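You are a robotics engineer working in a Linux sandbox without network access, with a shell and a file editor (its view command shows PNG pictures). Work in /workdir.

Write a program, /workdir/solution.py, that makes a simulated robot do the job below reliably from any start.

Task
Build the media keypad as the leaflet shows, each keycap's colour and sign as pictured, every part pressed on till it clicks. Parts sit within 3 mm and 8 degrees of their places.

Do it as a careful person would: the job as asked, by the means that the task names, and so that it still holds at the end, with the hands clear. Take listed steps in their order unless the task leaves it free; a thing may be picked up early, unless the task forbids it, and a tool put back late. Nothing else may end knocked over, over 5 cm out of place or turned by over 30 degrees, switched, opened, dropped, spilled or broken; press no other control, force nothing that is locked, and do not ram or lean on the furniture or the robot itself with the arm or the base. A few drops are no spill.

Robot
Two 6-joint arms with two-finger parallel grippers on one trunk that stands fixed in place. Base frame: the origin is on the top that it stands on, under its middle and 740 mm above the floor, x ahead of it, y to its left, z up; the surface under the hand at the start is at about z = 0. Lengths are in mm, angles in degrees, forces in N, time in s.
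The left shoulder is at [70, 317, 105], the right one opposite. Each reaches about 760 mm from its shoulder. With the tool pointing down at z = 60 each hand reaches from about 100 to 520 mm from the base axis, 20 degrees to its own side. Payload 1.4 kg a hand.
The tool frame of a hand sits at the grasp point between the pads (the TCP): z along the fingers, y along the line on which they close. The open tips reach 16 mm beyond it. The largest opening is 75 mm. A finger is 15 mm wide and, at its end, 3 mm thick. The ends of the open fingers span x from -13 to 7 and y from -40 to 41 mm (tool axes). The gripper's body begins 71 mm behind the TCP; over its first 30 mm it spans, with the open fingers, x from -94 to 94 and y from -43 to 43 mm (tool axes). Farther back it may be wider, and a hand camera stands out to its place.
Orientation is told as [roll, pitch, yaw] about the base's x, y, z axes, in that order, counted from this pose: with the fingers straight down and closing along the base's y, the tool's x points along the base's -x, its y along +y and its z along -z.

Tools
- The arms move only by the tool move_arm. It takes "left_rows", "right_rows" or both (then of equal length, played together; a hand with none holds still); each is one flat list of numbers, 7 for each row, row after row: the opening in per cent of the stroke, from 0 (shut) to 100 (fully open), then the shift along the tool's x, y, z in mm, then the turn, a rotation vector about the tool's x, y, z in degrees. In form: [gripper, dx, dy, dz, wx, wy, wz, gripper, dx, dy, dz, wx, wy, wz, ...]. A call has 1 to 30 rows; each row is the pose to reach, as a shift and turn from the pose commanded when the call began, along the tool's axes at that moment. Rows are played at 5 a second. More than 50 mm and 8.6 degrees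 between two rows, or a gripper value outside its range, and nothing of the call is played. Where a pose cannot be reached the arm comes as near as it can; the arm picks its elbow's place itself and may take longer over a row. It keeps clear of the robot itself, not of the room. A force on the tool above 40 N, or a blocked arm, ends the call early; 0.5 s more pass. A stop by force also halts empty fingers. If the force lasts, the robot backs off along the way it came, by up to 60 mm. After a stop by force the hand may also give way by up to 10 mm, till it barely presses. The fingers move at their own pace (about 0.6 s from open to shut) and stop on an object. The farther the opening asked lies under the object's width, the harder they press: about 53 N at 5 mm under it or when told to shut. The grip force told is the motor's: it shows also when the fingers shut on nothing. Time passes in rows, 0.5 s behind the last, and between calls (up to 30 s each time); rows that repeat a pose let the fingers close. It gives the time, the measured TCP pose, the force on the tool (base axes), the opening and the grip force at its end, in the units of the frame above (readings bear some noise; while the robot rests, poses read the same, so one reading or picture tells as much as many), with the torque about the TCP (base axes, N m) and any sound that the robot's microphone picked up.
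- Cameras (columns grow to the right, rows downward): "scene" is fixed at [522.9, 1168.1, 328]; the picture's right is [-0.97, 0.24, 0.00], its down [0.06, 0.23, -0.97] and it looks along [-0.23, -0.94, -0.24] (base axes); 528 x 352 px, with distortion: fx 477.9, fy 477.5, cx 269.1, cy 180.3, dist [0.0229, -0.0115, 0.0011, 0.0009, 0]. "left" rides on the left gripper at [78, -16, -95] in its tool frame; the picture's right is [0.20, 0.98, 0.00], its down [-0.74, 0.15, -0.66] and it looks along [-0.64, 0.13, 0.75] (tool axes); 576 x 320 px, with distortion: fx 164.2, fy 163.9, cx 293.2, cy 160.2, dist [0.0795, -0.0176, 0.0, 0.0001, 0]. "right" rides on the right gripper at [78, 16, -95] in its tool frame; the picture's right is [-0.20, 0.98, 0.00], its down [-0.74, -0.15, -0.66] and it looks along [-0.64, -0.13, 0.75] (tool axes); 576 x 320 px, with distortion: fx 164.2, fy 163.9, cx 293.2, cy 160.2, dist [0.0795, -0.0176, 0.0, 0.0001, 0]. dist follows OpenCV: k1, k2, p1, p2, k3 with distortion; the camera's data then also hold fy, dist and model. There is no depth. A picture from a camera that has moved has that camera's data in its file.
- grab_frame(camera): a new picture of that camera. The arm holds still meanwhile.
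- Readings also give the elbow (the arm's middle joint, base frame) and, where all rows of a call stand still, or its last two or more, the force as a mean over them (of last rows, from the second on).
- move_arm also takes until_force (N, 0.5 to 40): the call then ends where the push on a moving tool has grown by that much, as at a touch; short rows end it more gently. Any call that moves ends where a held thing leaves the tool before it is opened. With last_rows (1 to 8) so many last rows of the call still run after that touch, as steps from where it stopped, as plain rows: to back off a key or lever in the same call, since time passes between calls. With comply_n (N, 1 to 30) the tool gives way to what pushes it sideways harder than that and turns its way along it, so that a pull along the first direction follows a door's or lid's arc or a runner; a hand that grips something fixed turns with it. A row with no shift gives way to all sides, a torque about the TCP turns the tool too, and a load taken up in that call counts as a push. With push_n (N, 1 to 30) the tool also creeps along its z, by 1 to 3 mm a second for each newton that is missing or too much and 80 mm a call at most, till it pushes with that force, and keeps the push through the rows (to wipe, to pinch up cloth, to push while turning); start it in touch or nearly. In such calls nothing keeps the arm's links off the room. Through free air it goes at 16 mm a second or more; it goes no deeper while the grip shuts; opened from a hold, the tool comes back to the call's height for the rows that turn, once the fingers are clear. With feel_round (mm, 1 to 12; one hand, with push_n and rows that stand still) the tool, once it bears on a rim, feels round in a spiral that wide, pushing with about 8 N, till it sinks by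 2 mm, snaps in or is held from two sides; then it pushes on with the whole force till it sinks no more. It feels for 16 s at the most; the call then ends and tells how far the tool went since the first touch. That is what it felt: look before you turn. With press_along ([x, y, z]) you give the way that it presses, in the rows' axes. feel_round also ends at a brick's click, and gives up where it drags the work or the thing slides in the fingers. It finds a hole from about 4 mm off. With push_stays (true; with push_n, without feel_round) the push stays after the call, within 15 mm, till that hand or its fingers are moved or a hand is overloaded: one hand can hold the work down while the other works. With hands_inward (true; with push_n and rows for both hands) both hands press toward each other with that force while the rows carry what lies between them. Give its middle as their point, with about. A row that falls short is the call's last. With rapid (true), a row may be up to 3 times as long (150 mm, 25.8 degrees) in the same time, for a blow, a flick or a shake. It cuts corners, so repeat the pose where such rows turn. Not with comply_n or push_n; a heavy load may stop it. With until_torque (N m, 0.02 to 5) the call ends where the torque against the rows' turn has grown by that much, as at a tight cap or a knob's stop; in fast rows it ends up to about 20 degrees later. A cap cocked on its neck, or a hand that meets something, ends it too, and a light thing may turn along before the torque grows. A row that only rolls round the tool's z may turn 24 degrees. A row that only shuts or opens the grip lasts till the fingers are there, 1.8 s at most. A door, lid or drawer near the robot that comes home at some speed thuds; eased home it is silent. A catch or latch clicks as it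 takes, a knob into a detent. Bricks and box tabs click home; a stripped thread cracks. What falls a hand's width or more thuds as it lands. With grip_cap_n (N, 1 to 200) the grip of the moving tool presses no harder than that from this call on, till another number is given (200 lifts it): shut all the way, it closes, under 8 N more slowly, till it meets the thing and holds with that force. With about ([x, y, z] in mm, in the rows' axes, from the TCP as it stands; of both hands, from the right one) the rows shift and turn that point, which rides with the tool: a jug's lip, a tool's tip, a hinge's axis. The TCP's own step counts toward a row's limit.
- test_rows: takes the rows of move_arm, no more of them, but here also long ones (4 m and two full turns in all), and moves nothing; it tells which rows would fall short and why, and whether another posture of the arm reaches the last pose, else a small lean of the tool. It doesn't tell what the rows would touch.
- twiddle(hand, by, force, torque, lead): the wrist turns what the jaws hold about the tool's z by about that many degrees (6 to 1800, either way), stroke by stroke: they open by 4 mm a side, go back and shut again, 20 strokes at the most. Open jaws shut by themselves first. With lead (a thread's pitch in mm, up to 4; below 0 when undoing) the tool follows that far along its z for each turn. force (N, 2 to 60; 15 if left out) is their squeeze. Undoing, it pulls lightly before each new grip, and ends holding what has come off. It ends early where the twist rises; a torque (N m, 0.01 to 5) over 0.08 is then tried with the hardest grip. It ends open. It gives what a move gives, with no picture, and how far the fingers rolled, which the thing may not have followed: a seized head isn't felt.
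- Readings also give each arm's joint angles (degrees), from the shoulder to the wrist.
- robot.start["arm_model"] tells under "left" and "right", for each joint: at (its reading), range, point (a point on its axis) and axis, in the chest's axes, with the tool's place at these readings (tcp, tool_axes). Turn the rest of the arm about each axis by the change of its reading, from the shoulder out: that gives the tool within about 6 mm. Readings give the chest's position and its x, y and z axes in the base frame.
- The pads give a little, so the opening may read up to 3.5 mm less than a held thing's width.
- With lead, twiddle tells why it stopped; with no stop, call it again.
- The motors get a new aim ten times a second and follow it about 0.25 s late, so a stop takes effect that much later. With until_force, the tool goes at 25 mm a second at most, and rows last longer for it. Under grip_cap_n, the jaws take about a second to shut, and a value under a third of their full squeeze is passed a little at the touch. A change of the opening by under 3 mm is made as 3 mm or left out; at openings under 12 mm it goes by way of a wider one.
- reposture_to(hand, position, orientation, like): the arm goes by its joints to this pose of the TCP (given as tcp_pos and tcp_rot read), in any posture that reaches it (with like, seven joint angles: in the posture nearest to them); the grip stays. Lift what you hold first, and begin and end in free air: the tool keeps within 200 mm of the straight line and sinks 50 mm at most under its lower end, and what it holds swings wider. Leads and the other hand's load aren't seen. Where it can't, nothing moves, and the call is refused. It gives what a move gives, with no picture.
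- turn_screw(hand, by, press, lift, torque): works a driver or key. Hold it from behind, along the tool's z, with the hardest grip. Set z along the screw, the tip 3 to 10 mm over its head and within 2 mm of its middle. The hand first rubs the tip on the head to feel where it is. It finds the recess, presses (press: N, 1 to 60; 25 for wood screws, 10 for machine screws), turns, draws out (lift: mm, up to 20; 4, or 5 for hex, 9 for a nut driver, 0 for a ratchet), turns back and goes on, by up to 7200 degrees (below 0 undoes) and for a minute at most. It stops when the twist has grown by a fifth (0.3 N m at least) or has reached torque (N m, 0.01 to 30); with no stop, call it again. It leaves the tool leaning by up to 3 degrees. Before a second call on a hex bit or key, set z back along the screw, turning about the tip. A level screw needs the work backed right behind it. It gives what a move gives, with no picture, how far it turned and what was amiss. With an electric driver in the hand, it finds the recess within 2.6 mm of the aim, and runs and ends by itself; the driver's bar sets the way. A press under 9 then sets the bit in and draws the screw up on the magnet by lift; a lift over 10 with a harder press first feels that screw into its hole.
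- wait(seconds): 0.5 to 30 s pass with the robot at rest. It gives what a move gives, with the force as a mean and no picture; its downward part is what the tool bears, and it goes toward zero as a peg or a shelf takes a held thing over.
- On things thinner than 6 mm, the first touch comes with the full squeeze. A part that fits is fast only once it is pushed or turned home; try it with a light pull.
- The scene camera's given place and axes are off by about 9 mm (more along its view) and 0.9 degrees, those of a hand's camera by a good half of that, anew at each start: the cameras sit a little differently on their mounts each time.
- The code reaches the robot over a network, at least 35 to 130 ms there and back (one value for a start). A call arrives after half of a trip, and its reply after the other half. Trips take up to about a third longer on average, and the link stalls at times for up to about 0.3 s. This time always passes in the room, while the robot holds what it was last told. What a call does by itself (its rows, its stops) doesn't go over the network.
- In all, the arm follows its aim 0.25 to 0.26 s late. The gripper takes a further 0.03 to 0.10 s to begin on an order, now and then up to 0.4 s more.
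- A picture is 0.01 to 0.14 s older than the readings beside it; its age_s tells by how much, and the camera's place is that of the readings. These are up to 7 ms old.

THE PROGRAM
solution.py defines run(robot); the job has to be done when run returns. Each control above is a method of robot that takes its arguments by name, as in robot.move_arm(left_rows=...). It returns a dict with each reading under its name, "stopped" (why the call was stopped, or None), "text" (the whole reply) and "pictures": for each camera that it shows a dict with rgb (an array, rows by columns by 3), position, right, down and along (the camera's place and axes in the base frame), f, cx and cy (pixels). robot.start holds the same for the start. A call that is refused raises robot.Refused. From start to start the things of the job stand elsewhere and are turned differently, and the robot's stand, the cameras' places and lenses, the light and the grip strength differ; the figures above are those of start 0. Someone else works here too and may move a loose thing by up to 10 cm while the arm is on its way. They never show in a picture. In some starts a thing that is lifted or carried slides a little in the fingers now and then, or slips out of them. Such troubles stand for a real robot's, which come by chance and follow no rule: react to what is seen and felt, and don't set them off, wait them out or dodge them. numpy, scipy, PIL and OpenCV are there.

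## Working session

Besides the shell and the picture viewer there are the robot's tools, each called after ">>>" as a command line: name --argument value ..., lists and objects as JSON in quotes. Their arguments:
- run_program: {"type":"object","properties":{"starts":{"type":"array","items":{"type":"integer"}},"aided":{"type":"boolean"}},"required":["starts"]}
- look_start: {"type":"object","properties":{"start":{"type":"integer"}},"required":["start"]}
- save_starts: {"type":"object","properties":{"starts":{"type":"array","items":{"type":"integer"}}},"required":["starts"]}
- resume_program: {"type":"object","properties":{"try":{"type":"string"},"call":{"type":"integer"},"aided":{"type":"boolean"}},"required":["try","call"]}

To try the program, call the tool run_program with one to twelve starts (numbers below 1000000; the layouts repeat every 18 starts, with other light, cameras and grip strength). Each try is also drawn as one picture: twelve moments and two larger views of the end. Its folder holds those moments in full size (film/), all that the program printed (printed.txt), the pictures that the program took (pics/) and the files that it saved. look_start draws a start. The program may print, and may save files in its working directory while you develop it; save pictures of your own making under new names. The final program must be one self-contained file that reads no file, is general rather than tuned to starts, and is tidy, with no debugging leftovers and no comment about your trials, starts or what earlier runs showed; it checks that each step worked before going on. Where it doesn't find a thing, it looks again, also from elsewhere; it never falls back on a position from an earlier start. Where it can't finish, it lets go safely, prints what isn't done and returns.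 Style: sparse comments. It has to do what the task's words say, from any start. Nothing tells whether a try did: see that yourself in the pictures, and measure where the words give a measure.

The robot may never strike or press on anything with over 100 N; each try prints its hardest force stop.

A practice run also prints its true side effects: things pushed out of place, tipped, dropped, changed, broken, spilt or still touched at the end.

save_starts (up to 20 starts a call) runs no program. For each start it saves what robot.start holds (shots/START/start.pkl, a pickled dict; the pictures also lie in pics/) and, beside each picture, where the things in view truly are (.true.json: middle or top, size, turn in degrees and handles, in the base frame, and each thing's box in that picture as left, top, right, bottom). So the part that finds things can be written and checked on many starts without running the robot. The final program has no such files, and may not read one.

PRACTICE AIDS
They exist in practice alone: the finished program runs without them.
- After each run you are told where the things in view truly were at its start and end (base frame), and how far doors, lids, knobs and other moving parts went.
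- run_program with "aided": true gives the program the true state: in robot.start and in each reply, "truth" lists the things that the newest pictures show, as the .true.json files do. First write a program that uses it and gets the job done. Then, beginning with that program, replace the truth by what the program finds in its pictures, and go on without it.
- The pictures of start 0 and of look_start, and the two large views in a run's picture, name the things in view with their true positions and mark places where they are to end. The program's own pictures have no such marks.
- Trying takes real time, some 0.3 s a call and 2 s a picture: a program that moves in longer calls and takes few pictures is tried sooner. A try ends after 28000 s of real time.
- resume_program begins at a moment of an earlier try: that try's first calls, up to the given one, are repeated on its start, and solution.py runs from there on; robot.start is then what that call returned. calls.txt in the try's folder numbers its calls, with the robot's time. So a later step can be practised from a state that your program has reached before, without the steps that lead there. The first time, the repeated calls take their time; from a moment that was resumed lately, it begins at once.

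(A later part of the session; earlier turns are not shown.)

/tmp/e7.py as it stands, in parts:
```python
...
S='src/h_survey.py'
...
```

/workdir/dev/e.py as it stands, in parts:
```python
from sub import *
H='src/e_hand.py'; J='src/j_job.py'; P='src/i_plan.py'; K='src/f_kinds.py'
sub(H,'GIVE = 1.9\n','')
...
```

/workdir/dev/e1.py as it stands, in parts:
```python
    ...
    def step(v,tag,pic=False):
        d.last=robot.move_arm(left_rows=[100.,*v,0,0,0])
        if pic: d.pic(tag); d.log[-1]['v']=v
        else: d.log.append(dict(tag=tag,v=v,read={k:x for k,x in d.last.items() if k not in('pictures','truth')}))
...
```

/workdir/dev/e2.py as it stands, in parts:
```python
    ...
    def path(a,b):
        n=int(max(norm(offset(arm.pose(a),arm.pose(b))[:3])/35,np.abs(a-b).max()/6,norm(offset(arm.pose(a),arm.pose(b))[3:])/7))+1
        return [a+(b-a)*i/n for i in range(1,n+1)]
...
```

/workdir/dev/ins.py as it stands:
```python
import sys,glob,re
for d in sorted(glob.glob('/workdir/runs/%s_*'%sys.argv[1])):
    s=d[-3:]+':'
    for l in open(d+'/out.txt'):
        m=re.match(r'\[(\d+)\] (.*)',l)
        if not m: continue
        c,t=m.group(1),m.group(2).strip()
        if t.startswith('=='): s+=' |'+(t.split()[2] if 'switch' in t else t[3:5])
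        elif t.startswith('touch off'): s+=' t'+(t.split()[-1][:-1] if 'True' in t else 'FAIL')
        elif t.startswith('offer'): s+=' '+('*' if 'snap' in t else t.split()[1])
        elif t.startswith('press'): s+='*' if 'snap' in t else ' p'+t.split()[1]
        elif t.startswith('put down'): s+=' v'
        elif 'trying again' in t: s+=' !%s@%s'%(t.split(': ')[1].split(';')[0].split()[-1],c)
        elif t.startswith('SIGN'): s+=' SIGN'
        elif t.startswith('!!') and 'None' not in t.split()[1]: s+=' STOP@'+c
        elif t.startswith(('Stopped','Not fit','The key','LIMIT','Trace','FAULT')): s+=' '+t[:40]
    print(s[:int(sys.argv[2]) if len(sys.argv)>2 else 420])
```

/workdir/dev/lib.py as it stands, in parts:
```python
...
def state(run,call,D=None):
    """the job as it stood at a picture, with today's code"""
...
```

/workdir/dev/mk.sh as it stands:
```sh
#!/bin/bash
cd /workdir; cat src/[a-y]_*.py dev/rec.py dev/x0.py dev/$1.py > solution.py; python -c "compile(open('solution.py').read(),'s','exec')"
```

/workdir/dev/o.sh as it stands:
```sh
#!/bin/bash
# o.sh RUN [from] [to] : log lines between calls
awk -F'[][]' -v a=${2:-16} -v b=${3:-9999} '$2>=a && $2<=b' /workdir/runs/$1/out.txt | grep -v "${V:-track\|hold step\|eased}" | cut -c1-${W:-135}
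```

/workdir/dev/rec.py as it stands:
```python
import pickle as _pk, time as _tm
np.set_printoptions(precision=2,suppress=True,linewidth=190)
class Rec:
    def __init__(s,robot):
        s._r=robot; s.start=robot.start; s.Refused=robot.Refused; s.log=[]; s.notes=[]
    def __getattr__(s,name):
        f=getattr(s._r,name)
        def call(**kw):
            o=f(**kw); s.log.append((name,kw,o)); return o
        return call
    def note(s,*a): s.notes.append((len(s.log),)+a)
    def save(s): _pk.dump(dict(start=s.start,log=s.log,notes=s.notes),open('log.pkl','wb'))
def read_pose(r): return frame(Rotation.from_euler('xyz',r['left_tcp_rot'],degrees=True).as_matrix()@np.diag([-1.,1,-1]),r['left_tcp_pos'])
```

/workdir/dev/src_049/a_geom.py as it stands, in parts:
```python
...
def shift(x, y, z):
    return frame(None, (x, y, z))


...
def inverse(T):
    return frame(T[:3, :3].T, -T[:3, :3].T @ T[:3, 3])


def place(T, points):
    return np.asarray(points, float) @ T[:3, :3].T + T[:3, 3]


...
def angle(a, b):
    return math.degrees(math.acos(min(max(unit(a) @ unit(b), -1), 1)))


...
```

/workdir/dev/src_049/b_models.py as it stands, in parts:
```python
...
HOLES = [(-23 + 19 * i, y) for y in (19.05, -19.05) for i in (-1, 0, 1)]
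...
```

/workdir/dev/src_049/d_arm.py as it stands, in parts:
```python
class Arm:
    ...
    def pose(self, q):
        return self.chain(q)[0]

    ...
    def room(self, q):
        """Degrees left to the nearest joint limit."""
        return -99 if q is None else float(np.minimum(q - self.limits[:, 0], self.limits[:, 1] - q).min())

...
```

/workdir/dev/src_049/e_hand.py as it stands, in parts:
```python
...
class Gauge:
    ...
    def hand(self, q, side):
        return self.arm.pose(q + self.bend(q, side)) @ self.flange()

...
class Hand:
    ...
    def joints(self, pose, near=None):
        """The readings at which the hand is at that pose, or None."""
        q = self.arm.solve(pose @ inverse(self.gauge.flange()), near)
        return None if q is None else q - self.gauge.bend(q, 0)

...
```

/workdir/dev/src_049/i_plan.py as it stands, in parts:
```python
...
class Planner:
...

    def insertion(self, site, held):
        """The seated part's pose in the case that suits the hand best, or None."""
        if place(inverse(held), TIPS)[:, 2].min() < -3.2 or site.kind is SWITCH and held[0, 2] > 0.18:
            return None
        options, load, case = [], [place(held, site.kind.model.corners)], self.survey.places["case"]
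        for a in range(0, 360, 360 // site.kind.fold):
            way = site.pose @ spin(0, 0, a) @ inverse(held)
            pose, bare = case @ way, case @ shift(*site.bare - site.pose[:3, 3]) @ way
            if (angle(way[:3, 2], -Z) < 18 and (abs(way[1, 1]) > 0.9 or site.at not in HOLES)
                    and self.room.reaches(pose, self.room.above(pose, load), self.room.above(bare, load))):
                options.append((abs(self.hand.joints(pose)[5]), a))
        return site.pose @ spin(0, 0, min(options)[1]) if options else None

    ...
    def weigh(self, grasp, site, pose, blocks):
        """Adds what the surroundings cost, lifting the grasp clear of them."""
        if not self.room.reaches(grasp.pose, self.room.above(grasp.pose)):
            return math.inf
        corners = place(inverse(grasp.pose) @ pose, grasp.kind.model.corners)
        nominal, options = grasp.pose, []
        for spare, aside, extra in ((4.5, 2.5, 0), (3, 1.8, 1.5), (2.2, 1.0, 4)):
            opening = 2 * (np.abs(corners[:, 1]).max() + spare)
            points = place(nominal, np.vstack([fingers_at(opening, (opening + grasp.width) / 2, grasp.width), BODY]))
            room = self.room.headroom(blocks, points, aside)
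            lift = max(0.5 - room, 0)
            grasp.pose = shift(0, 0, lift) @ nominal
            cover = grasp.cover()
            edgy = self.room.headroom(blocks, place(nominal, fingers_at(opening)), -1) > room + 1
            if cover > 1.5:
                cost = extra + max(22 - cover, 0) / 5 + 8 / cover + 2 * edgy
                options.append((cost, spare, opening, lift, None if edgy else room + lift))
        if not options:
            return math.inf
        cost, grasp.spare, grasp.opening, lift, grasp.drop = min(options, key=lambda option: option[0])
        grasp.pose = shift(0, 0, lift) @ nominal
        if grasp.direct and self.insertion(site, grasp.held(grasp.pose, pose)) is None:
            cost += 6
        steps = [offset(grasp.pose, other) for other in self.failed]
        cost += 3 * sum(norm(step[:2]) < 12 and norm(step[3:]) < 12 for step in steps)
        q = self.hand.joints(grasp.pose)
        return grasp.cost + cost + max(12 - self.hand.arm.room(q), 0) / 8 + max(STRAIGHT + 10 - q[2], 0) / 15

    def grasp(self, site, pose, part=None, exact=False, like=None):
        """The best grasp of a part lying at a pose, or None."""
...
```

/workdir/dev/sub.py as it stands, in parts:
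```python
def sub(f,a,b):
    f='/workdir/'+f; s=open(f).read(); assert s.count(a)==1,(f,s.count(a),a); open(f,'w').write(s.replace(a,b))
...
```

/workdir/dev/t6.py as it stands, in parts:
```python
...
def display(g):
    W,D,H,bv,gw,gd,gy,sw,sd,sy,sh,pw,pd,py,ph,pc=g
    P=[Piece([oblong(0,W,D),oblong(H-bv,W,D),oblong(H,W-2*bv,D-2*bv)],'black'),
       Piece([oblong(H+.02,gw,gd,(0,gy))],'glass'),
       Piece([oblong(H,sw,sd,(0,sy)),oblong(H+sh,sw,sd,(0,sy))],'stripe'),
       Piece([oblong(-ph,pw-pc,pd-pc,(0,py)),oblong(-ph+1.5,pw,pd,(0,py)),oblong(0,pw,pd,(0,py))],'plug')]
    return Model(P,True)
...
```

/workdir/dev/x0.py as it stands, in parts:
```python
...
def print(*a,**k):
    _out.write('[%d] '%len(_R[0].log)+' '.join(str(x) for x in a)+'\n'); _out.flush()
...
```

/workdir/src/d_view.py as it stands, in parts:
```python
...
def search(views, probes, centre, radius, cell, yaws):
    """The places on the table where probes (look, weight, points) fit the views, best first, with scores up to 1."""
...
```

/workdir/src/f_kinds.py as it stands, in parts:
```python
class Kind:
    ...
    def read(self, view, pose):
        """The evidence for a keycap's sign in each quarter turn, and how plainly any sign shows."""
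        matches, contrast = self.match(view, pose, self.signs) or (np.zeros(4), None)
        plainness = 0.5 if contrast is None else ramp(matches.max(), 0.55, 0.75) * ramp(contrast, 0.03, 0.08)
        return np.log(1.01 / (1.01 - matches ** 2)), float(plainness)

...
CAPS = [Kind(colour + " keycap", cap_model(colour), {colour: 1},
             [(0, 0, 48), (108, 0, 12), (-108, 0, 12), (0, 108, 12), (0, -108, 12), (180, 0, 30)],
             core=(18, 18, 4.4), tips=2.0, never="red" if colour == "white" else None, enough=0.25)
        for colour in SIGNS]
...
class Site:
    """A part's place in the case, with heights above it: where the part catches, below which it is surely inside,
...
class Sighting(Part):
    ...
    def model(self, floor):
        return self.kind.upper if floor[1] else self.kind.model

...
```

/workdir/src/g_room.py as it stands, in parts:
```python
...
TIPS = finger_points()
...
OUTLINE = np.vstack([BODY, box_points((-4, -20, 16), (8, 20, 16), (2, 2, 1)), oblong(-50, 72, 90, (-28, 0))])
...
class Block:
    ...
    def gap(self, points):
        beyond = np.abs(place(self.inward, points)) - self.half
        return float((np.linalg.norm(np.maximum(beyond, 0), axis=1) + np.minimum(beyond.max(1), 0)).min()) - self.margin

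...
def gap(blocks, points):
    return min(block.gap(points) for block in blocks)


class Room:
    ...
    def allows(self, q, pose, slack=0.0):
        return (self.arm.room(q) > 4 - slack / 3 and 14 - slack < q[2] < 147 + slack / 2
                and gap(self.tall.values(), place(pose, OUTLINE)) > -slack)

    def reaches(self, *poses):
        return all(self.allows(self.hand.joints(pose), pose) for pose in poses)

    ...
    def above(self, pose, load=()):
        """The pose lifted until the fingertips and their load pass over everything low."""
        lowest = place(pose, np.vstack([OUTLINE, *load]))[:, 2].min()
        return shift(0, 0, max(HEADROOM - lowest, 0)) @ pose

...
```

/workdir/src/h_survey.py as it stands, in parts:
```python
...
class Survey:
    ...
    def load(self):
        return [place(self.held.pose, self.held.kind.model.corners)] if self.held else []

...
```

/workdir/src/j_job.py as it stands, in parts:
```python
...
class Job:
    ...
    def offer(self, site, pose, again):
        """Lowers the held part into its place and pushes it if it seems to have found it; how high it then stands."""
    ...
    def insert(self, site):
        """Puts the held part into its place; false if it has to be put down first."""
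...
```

```bash
cd /workdir; python dev/ins.py 051 1200; W=170 bash dev/o.sh 051_start309 16 130 | head -50
```

```text
309: |1 !out@36 !was@42 t-2.5 0.9* |2 !out@99 !was@105 v t-2.0 0.7* |wh !out@187 !was@193 v t-1.3 * |gr !out@269 !was@275 v v t-0.9 * |di v !out@410 !was@416 v v v t-0.1 6.7 6.8 * |kn !out@554 !was@564 t1.1 * The keypad is built.
310: |1 !out@34 !was@44 v v t-0.9 2.5* |2 v !out@160 !was@170 v t-2.3 0.5* |wh !was@245 !out@267 !was@273 v v v t-0.8 5.0 * |gr !out@402 !was@408 t-0.5 * |di !out@463 !was@469 t-0.5 * |kn !out@563 !was@572 v t-2.1 * The keypad is built.
311: |1 !out@35 !was@43 v t-1.3 0.6* |2 !out@125 !was@133 v t-1.4 1.5* |wh !out@207 !was@215 !was@227 t-1.1 * |bl !out@277 !was@285 v t-0.8 3.7 v v v v v v t-1.7 * |di !out@491 !was@499 v v t-0.7 * |kn !out@587 !was@593 t-0.0 * The keypad is built.
312: |1 !out@29 v t0.1 0.8* |2 !out@116 !was@124 t-0.4 1.3* |wh !was@181 !out@195 !was@205 !was@223 !something@234 !something@242 t0.5 * |pu !out@296 !was@306 t-1.0 * |di v !out@379 t0.4 5.8 5.8 * |kn !out@470 !was@476 v t-2.1 * The keypad is built.
313: |1 !out@42 !was@48 v t-2.3 1.2* |2 v !out@156 !was@164 v t-2.9 1.1* |wh !out@245 !was@253 t-1.5 * |pu !out@298 !was@306 v t-1.1 * |di !out@386 !was@394 v v t-1.3 * |kn !out@486 !was@492 !something@506 v !something@540 v t0.0 * The keypad is built.
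314: |1 !out@40 !was@46 t0.1 0.6* |2 !out@104 !was@110 v t-0.3 1.0* |wh !out@190 !was@196 !was@208 !was@221 !something@231 v v t-0.1 * |bl !out@317 !was@323 v !something@349 v v t0.0 * |di v !out@460 !was@466 t1.3 * |kn !out@515 !was@525 t0.8 * The keypad is built.
[18] found tray [125 162 51]
[18] survey {'case': '[361 297 163]', 'holder': '[488 480 -133]', 'tray': '[125 162 51]', 'leaflet': '[488 130 -133]'} [('pur', '[89 160]', 0.9), ('yel', '[127 131]', 0.8
[18] == switch 1 t 53 cpu 38
[21]   examine [402.4 494.9 8.1] y42 t0 m0.72 fl(0, False) lean0 moved 2.7 key sw[411 482 8] y132 t0;
[21]   grasp c0.8 p7 sk0 o25 cov28 drop 4.6 r395
[27]   feel -0.2 F5
[32]   grip err [0.6 -0.1 0.8] dz -0.9
[35] DROP in row 1 of 11
[36]    !! None thud, thud F [1.7 -0.2 0.4] w 0.5
[36] switch 1: it slipped out; trying again
[38]   examine None 
[40]   examine None 
[42]   examine None 
[42] switch 1: it is not where it was; trying again
[45]   examine [453.9 481.2 13.9] y48 t0 m0.63 fl(12.0, True) lean0 moved 1.2 key sw[462 468 14] y-135 t0;
[45]   grasp c5.7 p7 sk0 o25 cov4 drop 0.5 r434
[49]   feel -0.6 F8
[53]   grip err [-0.4 0.4 0.4] dz -0.4
[60]      settled part [-0.8 -8.7 8.6] t0 F0
[61]      sink part [0.1 -8.8 3.5] t1 F2
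[62]      sink part [0.1 -8.8 3.4] t1 F4
[63]   touch off True [1.6 -0.2 -2.5]
[67]      settled part [-1.0 0.4 8.7] t0 F0
[68]      sink part [0.3 0.1 0.7] t1 F4
[68]   offer 0.9 
[75]      settled tip [-0.5 -0.1 5.1] F-0
[76]      sink tip [1.9 0.1 -2.1] F3
[77]      sink tip [1.7 0.3 -2.3] F4
[77]   feel -2.6 F4
[78]    !! None snap F [0.3 0.3 14.0] w 0.0
[78]      push 20 tip [1.6 0.2 -4.7] F14
[80]   press True snap
[81] == switch 2 t 182 cpu 66
[86]   examine [448.8 538.8 8.3] y24 t0 m0.84 fl(0, False) lean0 moved 1.9 key sw[458 525 8] y112 t0;
[86]   grasp c0.4 p0 sk0 o25 cov28 drop 5.8 r456
[90]   feel 0.6 F8
[95]   grip err [-1.1 0.6 0.3] dz -0.3
[98] DROP in row 15 of 22
[99] switch 2: it slipped out; trying again
[101]   examine None 
[103]   examine None 
[105]   examine None 
[105] switch 2: it is not where it was; trying again
[108]   examine [579.8 433.2 7.8] y72 t0 m0.77 fl(0, False) lean0 moved 5.1 key sw[589 421 8] y160 t0;
[108]   grasp c8.2 p40 sk0 o25 cov24 drop 1.7 r532
[116]   feel 0.1 F7
[121]   grip err [-0.1 -0.7 -0.2] dz 0.2
[124]   put down at [320 450] tilt hand 39 part 0
[128]   feel 0.3 F4
```

```bash
cd /workdir; python - <<'E'
import re,glob,numpy as np
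H=[];T=[]
for f in sorted(glob.glob('runs/0[345]*/out.txt')):
    if int(f[5:8])<37: continue
    t=open(f).read()
    for m in re.finditer(r'feel (\S+) F\d+\n((?:[^\n]*(?:!!|push|eased)[^\n]*\n)*)[^\n]*press (\w+)',t): H.append((m.group(1),m.group(3),f[5:17]))
    print(f[5:17],re.findall(r'press False',t)) if 'press False' in t else 0
h=np.array([float(x[0]) for x in H if x[0]!='None']); print(len(H),np.percentile(h,[0,1,5,50,95,99,100])); print([x for x in H if x[0]=='None' or abs(float(x[0]))>2.5])
E
V="eased\|track" W=170 bash dev/o.sh 051_start311 285 470 | head -80
```

```text
037_start238 ['press False']
238 [-2.6   -1.863 -1.5   -0.4    0.8    1.1    4.6  ]
[('4.6', 'False', '037_start238'), ('-2.6', 'True', '051_start309')]
[285] found tray [153 152 51]
[285] blue keycap: it is not where it was; trying again
[289]   examine [175.5 197.2 8.7] y-97 t0 m0.89 fl(4.0, False) lean0 moved 2.2 blue k[185 198 9] y-99 t0;
[290]   grasp c0.7 p-7 sk0 o27 cov24 drop 0.5 r156
[293]   feel -0.7 F4
[294]   grip err [0.7 -1.6 -0.5] dz 0.6
[296]    hold step [-1.1 0.0 -0.1] [-0.1 0.2 0.6] at [-1.4 0.1 18.3] w 17.0 sure True
[297]   put down at [272 88] tilt hand 7 part 0
[300]   feel -0.4 F6
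[306]   examine [272.4 87.6 4.8] y-44 t0 m0.91 fl(0, False) lean0 moved 0.5 blue k[282 87 5] y-48 t0;
[306]   grasp c0.7 p-7 sk0 o27 cov24 drop 0.5 r302
[309]   feel 0.5 F6
[310]   grip err [-1.0 -0.4 -0.5] dz 0.4
[312]    hold step [-1.0 0.2 -0.1] [0.0 0.2 0.2] at [0.4 0.1 18.0] w 17.0 sure True
[316]    hold step [-0.1 0.1 0.1] [0.1 0.1 -0.0] at [0.3 0.2 18.0] w 17.0 sure True
[320]   touch off True [0.6 -0.1 -0.8]
[322]    hold step [-0.0 0.1 0.1] [0.0 0.1 -0.1] at [1.0 0.1 17.3] w 17.0 sure True
[325]      settled part [-1.5 -2.3 11.8] t0 F0
[326]      sink part [-0.1 -0.2 3.2] t3 F7
[327]      wiggled part [-0.4 -0.2 2.9] t4 F9
[328]      push 20 part [-0.4 0.1 1.7] t4 F18
[329]      push 30 part [0.5 2.2 -3.4] t4 F27
[331]   offer 3.7 
[332]   TUG False
[333]   put down at [332 173] tilt hand 7 part 0
[338]   feel -0.3 F5
[345]   examine [332.6 172.4 4.8] y-25 t0 m0.91 fl(0, False) lean0 moved 1.2 blue k[343 170 5] y-28 t0;
[345]   grasp c0.6 p-7 sk0 o27 cov24 drop 0.5 r303
[350]   feel -0.8 F4
[351]   grip err [0.4 -0.5 -0.8] dz 0.8
[353]    hold step [-1.1 0.1 -0.1] [0.0 0.2 0.1] at [-0.9 0.1 19.0] w 16.8 sure True
[354]   put down at [332 173] tilt hand 7 part 0
[357]   feel -1.8 F5
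[363]   examine [330.5 173.2 4.7] y6 t0 m0.89 fl(0, False) lean0 moved 1.3 blue k[341 171 5] y3 t0;
[363]   grasp c0.8 p-7 sk0 o27 cov22 drop 0.5 r300
[367]   feel -0.8 F5
[368]   grip err [1.9 0.2 -0.5] dz 0.7
[370]    hold step [-0.9 0.0 -0.1] [-0.0 0.2 0.1] at [-2.2 0.0 18.6] w 17.0 sure True
[371]   put down at [332 173] tilt hand 7 part 0
[374]   feel -1.4 F5
[380]   examine [330.9 172.2 4.7] y34 t0 m0.87 fl(0, False) lean0 moved 1.3 blue k[342 171 5] y32 t0;
[380]   grasp c0.6 p-7 sk0 o27 cov22 drop 0.5 r300
[384]   feel -0.9 F4
[388]   grip err [1.0 -0.5 0.5] dz -0.3
[390]    hold step [-1.0 0.2 -0.1] [0.1 0.3 -0.5] at [-1.5 0.2 17.4] w 17.0 sure True
[391]   put down at [332 173] tilt hand 7 part 1
[395]   feel -1.1 F5
[401]   examine [330.9 173.6 4.7] y-85 t0 m0.91 fl(0, False) lean0 moved 0.9 blue k[340 172 5] y-87 t0;
[401]   grasp c0.7 p-7 sk0 o27 cov23 drop 0.5 r300
[405]   feel -0.4 F6
[408]   grip err [0.5 0.5 -0.7] dz 0.8
[410]    hold step [-0.2 -0.2 0.0] [-0.1 0.2 0.5] at [-0.8 -0.1 18.0] w 17.0 sure True
[411]   put down at [332 173] tilt hand 7 part 0
[415]   feel -0.7 F5
[421]   examine [332.6 170.8 4.7] y66 t0 m0.87 fl(0, False) lean0 moved 2.5 blue k[343 170 5] y63 t0;
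[421]   grasp c0.8 p-7 sk0 o27 cov22 drop 0.5 r301
[425]   feel -0.4 F7
[427]   grip err [1.6 -0.9 0.3] dz -0.1
[429]    hold step [-1.4 0.1 -0.1] [-0.0 0.2 0.1] at [-2.5 0.1 17.7] w 16.8 sure True
[430]   put down at [332 173] tilt hand 7 part 1
[434]   feel -0.8 F6
[441]   examine [330.9 174.5 4.7] y-114 t0 m0.86 fl(0, False) lean0 moved 1.5 blue k[341 174 5] y-117 t0;
[441]   grasp c0.6 p-7 sk0 o27 cov24 drop 0.5 r298
[444]   feel -0.7 F6
[446]   grip err [-0.3 -0.7 0.1] dz -0.2
[448]    hold step [-1.6 0.1 -0.1] [0.0 0.1 0.0] at [-0.5 0.1 17.8] w 16.8 sure True
[451]    hold step [-0.0 -0.1 0.0] [0.0 0.3 -0.1] at [-0.5 0.0 17.8] w 17.0 sure True
[457]   touch off True [1.3 -0.2 -1.7]
[459]    hold step [0.1 -0.0 0.0] [-0.2 0.4 0.5] at [0.9 -0.1 16.1] w 17.0 sure True
[461]      settled part [-1.7 -1.6 11.1] t0 F1
[462]      sink part [0.8 0.7 0.5] t3 F3
[463]      sink part [0.8 0.7 0.4] t3 F3
[464]    !! None snap F [0.1 -1.6 13.7] w 16.8
[464]      push 20 part [-0.1 -0.4 -2.7] t3 F14
[467]   offer 0.4 snap
[469] == display t 899 cpu 253
```

```bash
cd /workdir; cat > dev/t105.py <<'E'
from lib import *
run='051_start311'; D=V.load(run)
st={n[0]:n[2] for n in D['notes'] if n[1]=='state'}
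for c in (316,322,345,363,451):
    J,v=state(run,c,D); S=J.survey
    site=Site('b',CAPS[0],HOLES[1],6.6,(1.0,1.9,5.5,3.7,11.5,13.5),0.8)
    if not S.held: continue
    held=S.held.pose; case=S.places['case']; load=[place(held,site.kind.model.corners)]
    way=site.pose@inverse(held); pose,bare=case@way,case@shift(*site.bare-site.pose[:3,3])@way
    print(c,held[:3,3],'tips',place(inverse(held),TIPS)[:,2].min(),'tilt',angle(way[:3,2],-Z),way[1,1])
    for p in (pose,S.room.above(pose,load),S.room.above(bare,load)):
        q=J.hand.joints(p); print('   ',q,J.hand.arm.room(q),gap(S.room.tall.values(),place(p,OUTLINE)))
E
python dev/t105.py; cat src/d_arm.py
```

```text
316 [ 0.38  0.11 17.97] tips 0.6312209467909824 tilt 6.63854743199695 0.9999926563248046
    [ -9.75 -14.81 137.78  51.78  82.56 113.42] 4.582334035561502 65.09165668704676
    [ -9.75 -16.72 132.69  58.77  82.56 113.42] 4.58231659056932 65.96297451680968
    [-28.35 -19.01 134.2   61.53  81.85  94.73] 23.266483345516832 62.05545450290077
322 [ 0.97  0.02 17.2 ] tips -0.20329288032911563 tilt 6.63854743199695 0.9999926563248046
    [ -9.9  -14.63 137.76  51.74  82.74 113.45] 4.549891342736913 65.42952392816761
    [ -9.9  -16.55 132.71  58.69  82.74 113.45] 4.549872250756579 66.26609862569629
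    [-28.46 -18.88 134.25  61.39  82.06  94.81] 23.191779068697514 62.34316448763772
451 [-0.53  0.14 17.77] tips 0.6412811170615456 tilt 5.033987527420189 -0.9999999449957288
    [ 14.89   3.62 121.07  56.84  91.39 -42.21] 31.161558854290767 85.5261299137135
    [ 14.89   1.73 116.58  63.19  91.39 -42.21] 24.808158651897728 85.5261299137135
    [  3.8   -7.05 124.89  62.99  92.01 -53.3 ] 25.013778057143462 66.12542197933718
class Arm:
    """Kinematics of the left arm, from the robot's own description."""

    JOINTS = [0, 1, 3, 4, 5, 6]

    def __init__(self, start):
        model, chest = start["arm_model"]["left"], np.array(start["chest position"])
        self.rest, self.limits, self.points, self.axes = (
            np.array(model[key], float)[self.JOINTS] for key in ("at", "range", "point", "axis"))
        self.points += chest
        self.axes /= np.linalg.norm(self.axes, axis=1, keepdims=True)
        self.tool = frame(squared(np.array(model["tool_axes"]).T), model["tcp"] + chest)
        self.root = self.points[0] * (1, 1, 0)
        gap = self.points[4] - self.points[5]
        self.wrist = place(inverse(self.tool), self.points[5] + self.axes[5] * (gap @ self.axes[5]))
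        self.length = np.linalg.norm(np.diff([*self.points[1:4], place(self.tool, self.wrist)], axis=0), axis=1).sum()

    def chain(self, q):
        """The tool's pose, and a point and the direction of each joint's axis."""
        R, t = np.eye(3), np.zeros(3)
        points, axes = np.empty((6, 3)), np.empty((6, 3))
        for i, step in enumerate(self.axes * (q - self.rest)[:, None]):
            points[i], axes[i] = R @ self.points[i] + t, R @ self.axes[i]
            R = R @ turn(step)
            t = points[i] - R @ self.points[i]
        return frame(R, t) @ self.tool, points, axes

    def pose(self, q):
        return self.chain(q)[0]

    def rates(self, q, point=None):
        """The tool's pose, and how a point on it shifts and turns for a degree of each joint."""
        T, points, axes = self.chain(q)
        return T, np.vstack([np.radians(cross(axes, (T[:3, 3] if point is None else point) - points)).T, axes.T])

    def solve(self, T, near=None):
        """Joint angles for a pose, or None if it lies beyond the arm's length."""
        if norm(place(T, self.wrist) - self.points[1]) > self.length:
            return None
        if near is None:
            swung = heading(place(T, self.wrist) - self.root) - heading(place(self.tool, self.wrist) - self.root)
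            near = np.array([self.rest[0] + wrap(swung) * self.axes[0, 2], 35, 120, 50, 90, 0])
            near[5] = turn_vector(T[:3, :3] @ self.pose(near)[:3, :3].T) @ self.chain(near)[2][5]
        q = np.array(near, float)
        for _ in range(25):
            now, J = self.rates(q)
            error = offset(T, now)
            if norm(error) < 0.01:
                q[5] = wrap(q[5])
                return q
            step = np.linalg.solve(J.T @ J + 1e-4 * np.eye(6), J.T @ error)
            q += step * min(1, 25 / np.abs(step).max())
        return None

    def room(self, q):
        """Degrees left to the nearest joint limit."""
        return -99 if q is None else float(np.minimum(q - self.limits[:, 0], self.limits[:, 1] - q).min())

    def weight(self, q):
        """Gravity's torque at each joint."""
        T, p, axes = self.chain(q)
        centres = np.array([(p[1] + p[2]) / 2, (p[2] + p[3]) / 2, p[3], p[5], place(T, (-44, 0, -95))])
        loads = np.triu(np.ones((6, 5)), -1) * [1.4, 1.0, 0.5, 0.4, 0.7] * 9.81e-3
        return (cross(loads @ centres - loads.sum(1)[:, None] * p, -Z) * axes).sum(1)
```

```bash
cd /workdir; python - <<'E'
import sys; sys.path.insert(0,'dev')
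from sub import sub
sub('src/g_room.py','''    def reaches(self, *poses):
        return all(self.allows(self.hand.joints(pose), pose) for pose in poses)''','''    def reaches(self, *poses, slack=0.0):
        return all(self.allows(self.hand.joints(pose), pose, slack) for pose in poses)''')
f='src/i_plan.py'
sub(f,'def insertion(self, site, held):','def insertion(self, site, held, slack=3.0):')
sub(f,'''                    and self.room.reaches(pose, self.room.above(pose, load), self.room.above(bare, load))):''',
'''                    and self.room.reaches(pose, self.room.above(pose, load), self.room.above(bare, load), slack=slack)):''')
sub(f,'''        if grasp.direct and self.insertion(site, grasp.held(grasp.pose, pose)) is None:
            cost += 6
''','''        held = grasp.held(grasp.pose, pose)
        if grasp.direct and self.insertion(site, held, -12) is None:
            cost += 6 if self.insertion(site, held, 0) is None else 2
''')
E
awk 'length>120' src/*; W=170 bash dev/o.sh 051_start309 480 552 | head -60;  W=170 bash dev/o.sh 051_start312 385 460 | head -50
```

```text
[482]   grip err [0.3 -0.0 -0.2] dz 0.3
[490]      settled part [0.2 -9.0 8.7] t1 F-1
[491]      sink part [0.5 -9.1 6.2] t1 F3
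[492]   touch off True [0.1 -0.0 -0.1]
[499]      unsettled part [-1.0 0.0 10.0] t0 F-0
[503]      unsettled part [-0.0 -1.3 6.7] t1 F3
[504]      sink part [-0.1 -1.2 6.4] t1 F5
[505]      wiggled part [-0.2 -1.4 6.0] t2 F8
[505]   offer 6.7 
[506]   TUG False
[512]      settled part [-0.9 -0.1 9.3] t1 F-0
[513]      sink part [0.4 0.3 6.1] t1 F5
[514]      wiggled part [-0.3 0.0 6.0] t3 F10
[514]   offer 6.8 
[515]   TUG False
[523]      unsettled part [-1.7 -0.3 9.5] t1 F0
[527]      unsettled part [-0.3 0.2 9.6] t1 F-0
[528]      sink part [1.6 0.6 5.3] t1 F5
[529]      wiggled part [1.8 1.1 3.6] t2 F7
[530]    !! None snap F [-1.1 0.8 15.7] w 33.0
[530]      push 20 part [2.2 1.4 -0.7] t2 F16
[532]   offer 4.4 snap
[534] == knob t 1000 cpu 291
[538]   examine None copper[81 100 12] y-130 t0;
[541]   examine [74.6 105.1 11.9] y-9 t0 m0.92 fl(4.0, False) lean0 moved 1.7 copper[81 100 12] y-130 t0;
[544]   grasp c0.1 p0 sk0 o31 cov135 drop 3.7 r195
[548]   feel 2.3 F7
[550]   grip err [0.6 -1.1 -0.8] dz 0.8
[386]      settled tip [7.8 10.3 11.2] F1
[387]   feel 0.5 F9
[389]      settled tip [6.6 10.3 -1.6] F0
[389]   grip err [0.1 1.3 -0.6] dz 0.5
[399]      unsettled part [1.8 -8.4 10.8] t2 F-1
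[400]      settled part [1.5 -8.1 9.4] t1 F-0
[401]      sink part [0.9 -8.2 6.9] t1 F3
[402]   touch off True [-0.3 0.1 0.4]
[409]      unsettled part [1.8 -0.4 8.9] t1 F-0
[413]      unsettled part [1.0 -0.0 9.6] t1 F0
[414]      sink part [-0.3 -0.9 5.5] t1 F3
[415]      wiggled part [0.4 -1.9 5.3] t2 F8
[416]      push 20 part [-0.0 -1.7 4.3] t2 F16
[417]      push 30 part [-1.7 -2.2 1.9] t4 F26
[420]   offer 5.8 
[421]   TUG False
[426]      settled part [0.6 0.4 8.8] t0 F1
[427]      sink part [-0.1 -0.1 5.9] t1 F4
[428]      wiggled part [0.2 -1.6 5.3] t2 F8
[429]      push 20 part [0.3 -1.8 4.4] t3 F16
[430]      push 30 part [-1.4 -2.4 2.1] t4 F26
[433]   offer 5.8 
[434]   TUG False
[442]      unsettled part [1.1 -0.8 8.7] t0 F-1
[443]      settled part [1.0 -0.8 9.0] t0 F-1
[444]      sink part [1.2 -0.4 5.7] t1 F2
[445]      sink part [1.6 -0.3 4.9] t1 F5
[446]      wiggled part [1.9 -1.4 3.8] t3 F7
[447]    !! None snap F [-1.7 4.0 14.6] w 32.9
[447]      push 20 part [2.4 -1.2 -1.7] t3 F15
[450]   offer 3.9 snap
[452] == knob t 1008 cpu 321
[457]   examine [84.5 109.4 11.8] y7 t0 m0.75 fl(4.0, False) lean0 moved 4.2 copper[87 112 12] y-145 t0;
[458]   grasp c0.8 p0 sk0 o31 cov135 drop 3.6 r192
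```

```bash
cd /workdir; python - <<'E'
import sys; sys.path.insert(0,'dev')
from sub import sub
sub('src/i_plan.py','''            if (angle(way[:3, 2], -Z) < 18 and (abs(way[1, 1]) > 0.9 or site.at not in HOLES)
                    and self.room.reaches(pose, self.room.above(pose, load), self.room.above(bare, load), slack=slack)):
''','''            poses = pose, self.room.above(pose, load), self.room.above(bare, load)
            if (angle(way[:3, 2], -Z) < 18 and (abs(way[1, 1]) > 0.9 or site.at not in HOLES)
                    and self.room.reaches(*poses, slack=slack)):
''')
E
awk 'length>120' src/*; python - <<'E'
import re,glob,numpy as np
for f in sorted(glob.glob('/workdir/runs/0[345]*/out.txt')):
    if int(f[14:17])<36: continue
    t=open(f).read(); m=re.search(r'== display(.*?)== knob',t,re.S)
    if not m: continue
    b=m.group(1); out=[]
    for seg in re.findall(r'(?:hold step[^\n]*\n)((?:(?!hold step)[^\n]*\n)*?[^\n]*offer[^\n]*)',b):
        s=re.findall(r'sink part \[([^\]]*)\]',seg); w=re.findall(r'wiggled part \[([^\]]*)\]',seg)
        out.append('(%s)%s%s'%(s[-1] if s else '', '>(%s)'%w[-1] if w else '','*' if 'snap' in seg else ' X'))
    w=re.findall(r' w (\S+) sure',b)
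    print(f[14:26],'w',w[-1] if w else '',' '.join(out))
E
```

```text
036_start193 w 32.8 (0.2 0.5 5.4)>(0.5 -0.2 4.0)*
036_start194 w 32.9 (0.4 0.7 5.8)>(0.8 0.0 4.3)*
036_start195 w 33.0 (-0.5 0.3 5.2)>(0.4 0.4 3.6)*
036_start196 w 32.9 (0.4 0.0 5.5)>(-0.1 -0.3 4.1)*
036_start197 w 33.0 (-0.1 -0.5 5.3)>(-0.3 -0.4 4.4)*
036_start201 w 33.1 (-0.1 -0.1 6.4)>(-0.5 0.1 6.2) X (0.8 -0.1 5.1)>(1.2 0.2 3.4)*
036_start223 w 33.0 (0.4 -0.1 5.8)>(1.2 -0.4 4.4)*
037_start230 w 32.8 (0.7 0.1 5.4)>(2.2 -0.6 4.1)*
037_start231 w 32.8 (-0.1 -0.4 5.1)>(0.3 -1.7 3.5)*
037_start232 w 33.0 (1.6 -1.2 6.0)>(2.1 -2.5 6.2) X (-0.4 -0.1 5.2)>(-1.1 -0.8 3.4)*
037_start233 w 32.9 (-0.0 -0.3 5.7)>(-0.2 0.0 4.3)*
037_start234 w 33.2 (0.3 0.4 5.8)>(0.8 -1.1 4.5)*
037_start236 w 32.8 (0.4 0.9 5.4)>(1.1 0.0 4.0)*
037_start238 w 33.1 (0.1 -0.1 4.8)>(1.3 -0.8 2.9)*
037_start240 w 32.8 (-0.4 -0.1 5.6)>(-0.1 -0.9 4.1)*
038_start256 w 33.0 (1.7 0.3 6.0)>(1.3 0.6 5.8) X (0.2 0.6 4.8)>(-0.0 0.5 2.8)*
038_start257 w 33.0 (0.1 -0.4 6.3)>(0.1 -0.7 6.4) X (-0.0 0.0 6.3)>(0.9 -0.2 5.7) X (-0.3 -0.1 6.3)>(0.1 -0.3 6.4) X (0.5 -0.1 6.1)>(1.4 -0.1 4.7)*
038_start260 w 33.1 (-0.3 -0.3 4.9)>(-0.2 -0.8 4.1)*
038_start261 w 18.9 (-0.1 -0.9 5.0)>(0.6 -1.0 3.6)*
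038_start262 w 33.0 (-0.0 0.2 6.1)>(0.2 0.4 5.9) X (-0.7 0.5 6.0)>(-0.9 0.1 5.4) X (-0.4 1.4 5.9)>(-0.2 1.4 5.8) X (-0.6 -1.2 5.8)>(0.3 -1.8 3.8)*
038_start263 w 33.1 (0.0 0.3 4.9)>(-0.0 0.3 3.8)*
038_start266 w 33.0 (0.3 0.7 5.0)>(1.0 -0.6 4.2)*
042_start270 w 33.1 (0.3 0.1 5.7)>(1.3 -1.0 4.2)*
042_start271 w 33.4 (0.3 -0.3 6.0)>(0.5 -0.7 5.7) X (0.2 -0.3 5.4)>(0.5 -0.4 3.6)*
042_start273 w 33.3 (-0.7 -0.2 5.8)>(-0.2 -0.1 4.5)*
042_start276 w 33.2 (0.7 -0.4 5.2)>(1.5 -1.5 4.2)*
042_start277 w 33.0 (0.3 -0.0 5.3)>(0.5 0.0 3.5)*
042_start282 w 33.4 (-0.5 -0.7 5.7)>(-0.1 0.4 5.3) X (-0.1 0.1 5.9)>(0.2 0.4 5.4) X (0.0 -0.5 5.7)>(0.3 -0.4 5.3) X (-0.3 -0.2 5.5)>(-0.9 -0.2 3.8)*
042_start284 w 33.4 (-0.1 -0.7 5.6)>(0.6 -1.5 3.9)*
044_start269 w 33.3 (0.5 0.7 4.9)>(0.2 0.6 4.2)*
044_start290 w 33.3 (0.5 -0.5 5.8)>(1.2 -1.3 4.9)*
044_start291 w 33.3 (-0.7 -0.2 6.4)>(-0.9 -0.2 6.2) X (-0.8 -0.0 6.0)>(-1.2 -0.3 6.0) X (0.5 -0.1 5.1)>(0.8 -0.4 4.0)*
044_start292 w 33.4 (-0.4 -0.1 5.5)>(0.3 -0.1 3.8)*
044_start293 w 33.3 (-0.1 -0.1 5.3)>(-0.1 -0.0 4.2)*
044_start294 w 33.3 (0.2 -0.0 5.3)>(0.6 -1.3 4.1)*
044_start295 w 19.2 (0.5 -0.3 5.2)>(0.6 -0.2 4.5) X
044_start296 w 33.4 (-0.3 -0.2 4.8)>(-0.4 -0.3 3.5)*
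049_start297 w 33.0 (0.2 -0.6 5.2)>(0.4 -0.5 4.1)*
049_start298 w 32.8 (-0.4 0.2 5.2)>(-0.4 0.6 3.2)*
049_start299 w 32.9 (-0.1 0.1 5.4)>(-0.6 0.2 4.3)*
049_start300 w 33.0 (-0.2 -0.5 5.1)>(0.8 -1.4 3.7)*
049_start301 w 32.9 (1.1 0.7 6.0)>(1.2 -0.3 4.7)*
049_start302 w 33.1 (0.4 0.1 5.3)>(1.1 -0.3 4.3)*
050_start303 w 32.9 (1.0 -0.1 5.5)>(0.9 -0.1 4.1)*
050_start304 w 33.0 (0.2 -0.6 5.2)>(0.2 -0.6 3.3)*
050_start305 w 32.9 (-0.5 -0.7 5.4)>(-0.6 -0.8 3.7)*
050_start307 w 32.8 (0.3 0.1 5.3)>(0.4 0.3 3.0)*
051_start309 w 33.0 (-0.1 -1.2 6.4)>(-0.2 -1.4 6.0) X (0.4 0.3 6.1)>(-0.3 0.0 6.0) X (1.6 0.6 5.3)>(1.8 1.1 3.6)*
051_start310 w 33.0 (0.9 0.4 5.3)>(0.1 0.6 4.0)*
051_start311 w 32.9 (-0.1 -0.2 5.3)>(0.4 -0.3 4.0)*
051_start312 w 32.9 (-0.3 -0.9 5.5)>(0.4 -1.9 5.3) X (-0.1 -0.1 5.9)>(0.2 -1.6 5.3) X (1.6 -0.3 4.9)>(1.9 -1.4 3.8)*
051_start313 w 33.1 (0.4 0.3 5.1)>(0.7 0.3 3.6)*
051_start314 w 33.0 (-0.6 -0.6 5.4)>(-0.2 -0.7 3.5)*
```

```bash
cd /workdir; bash dev/mk.sh f1
```

```text
(no output)
```

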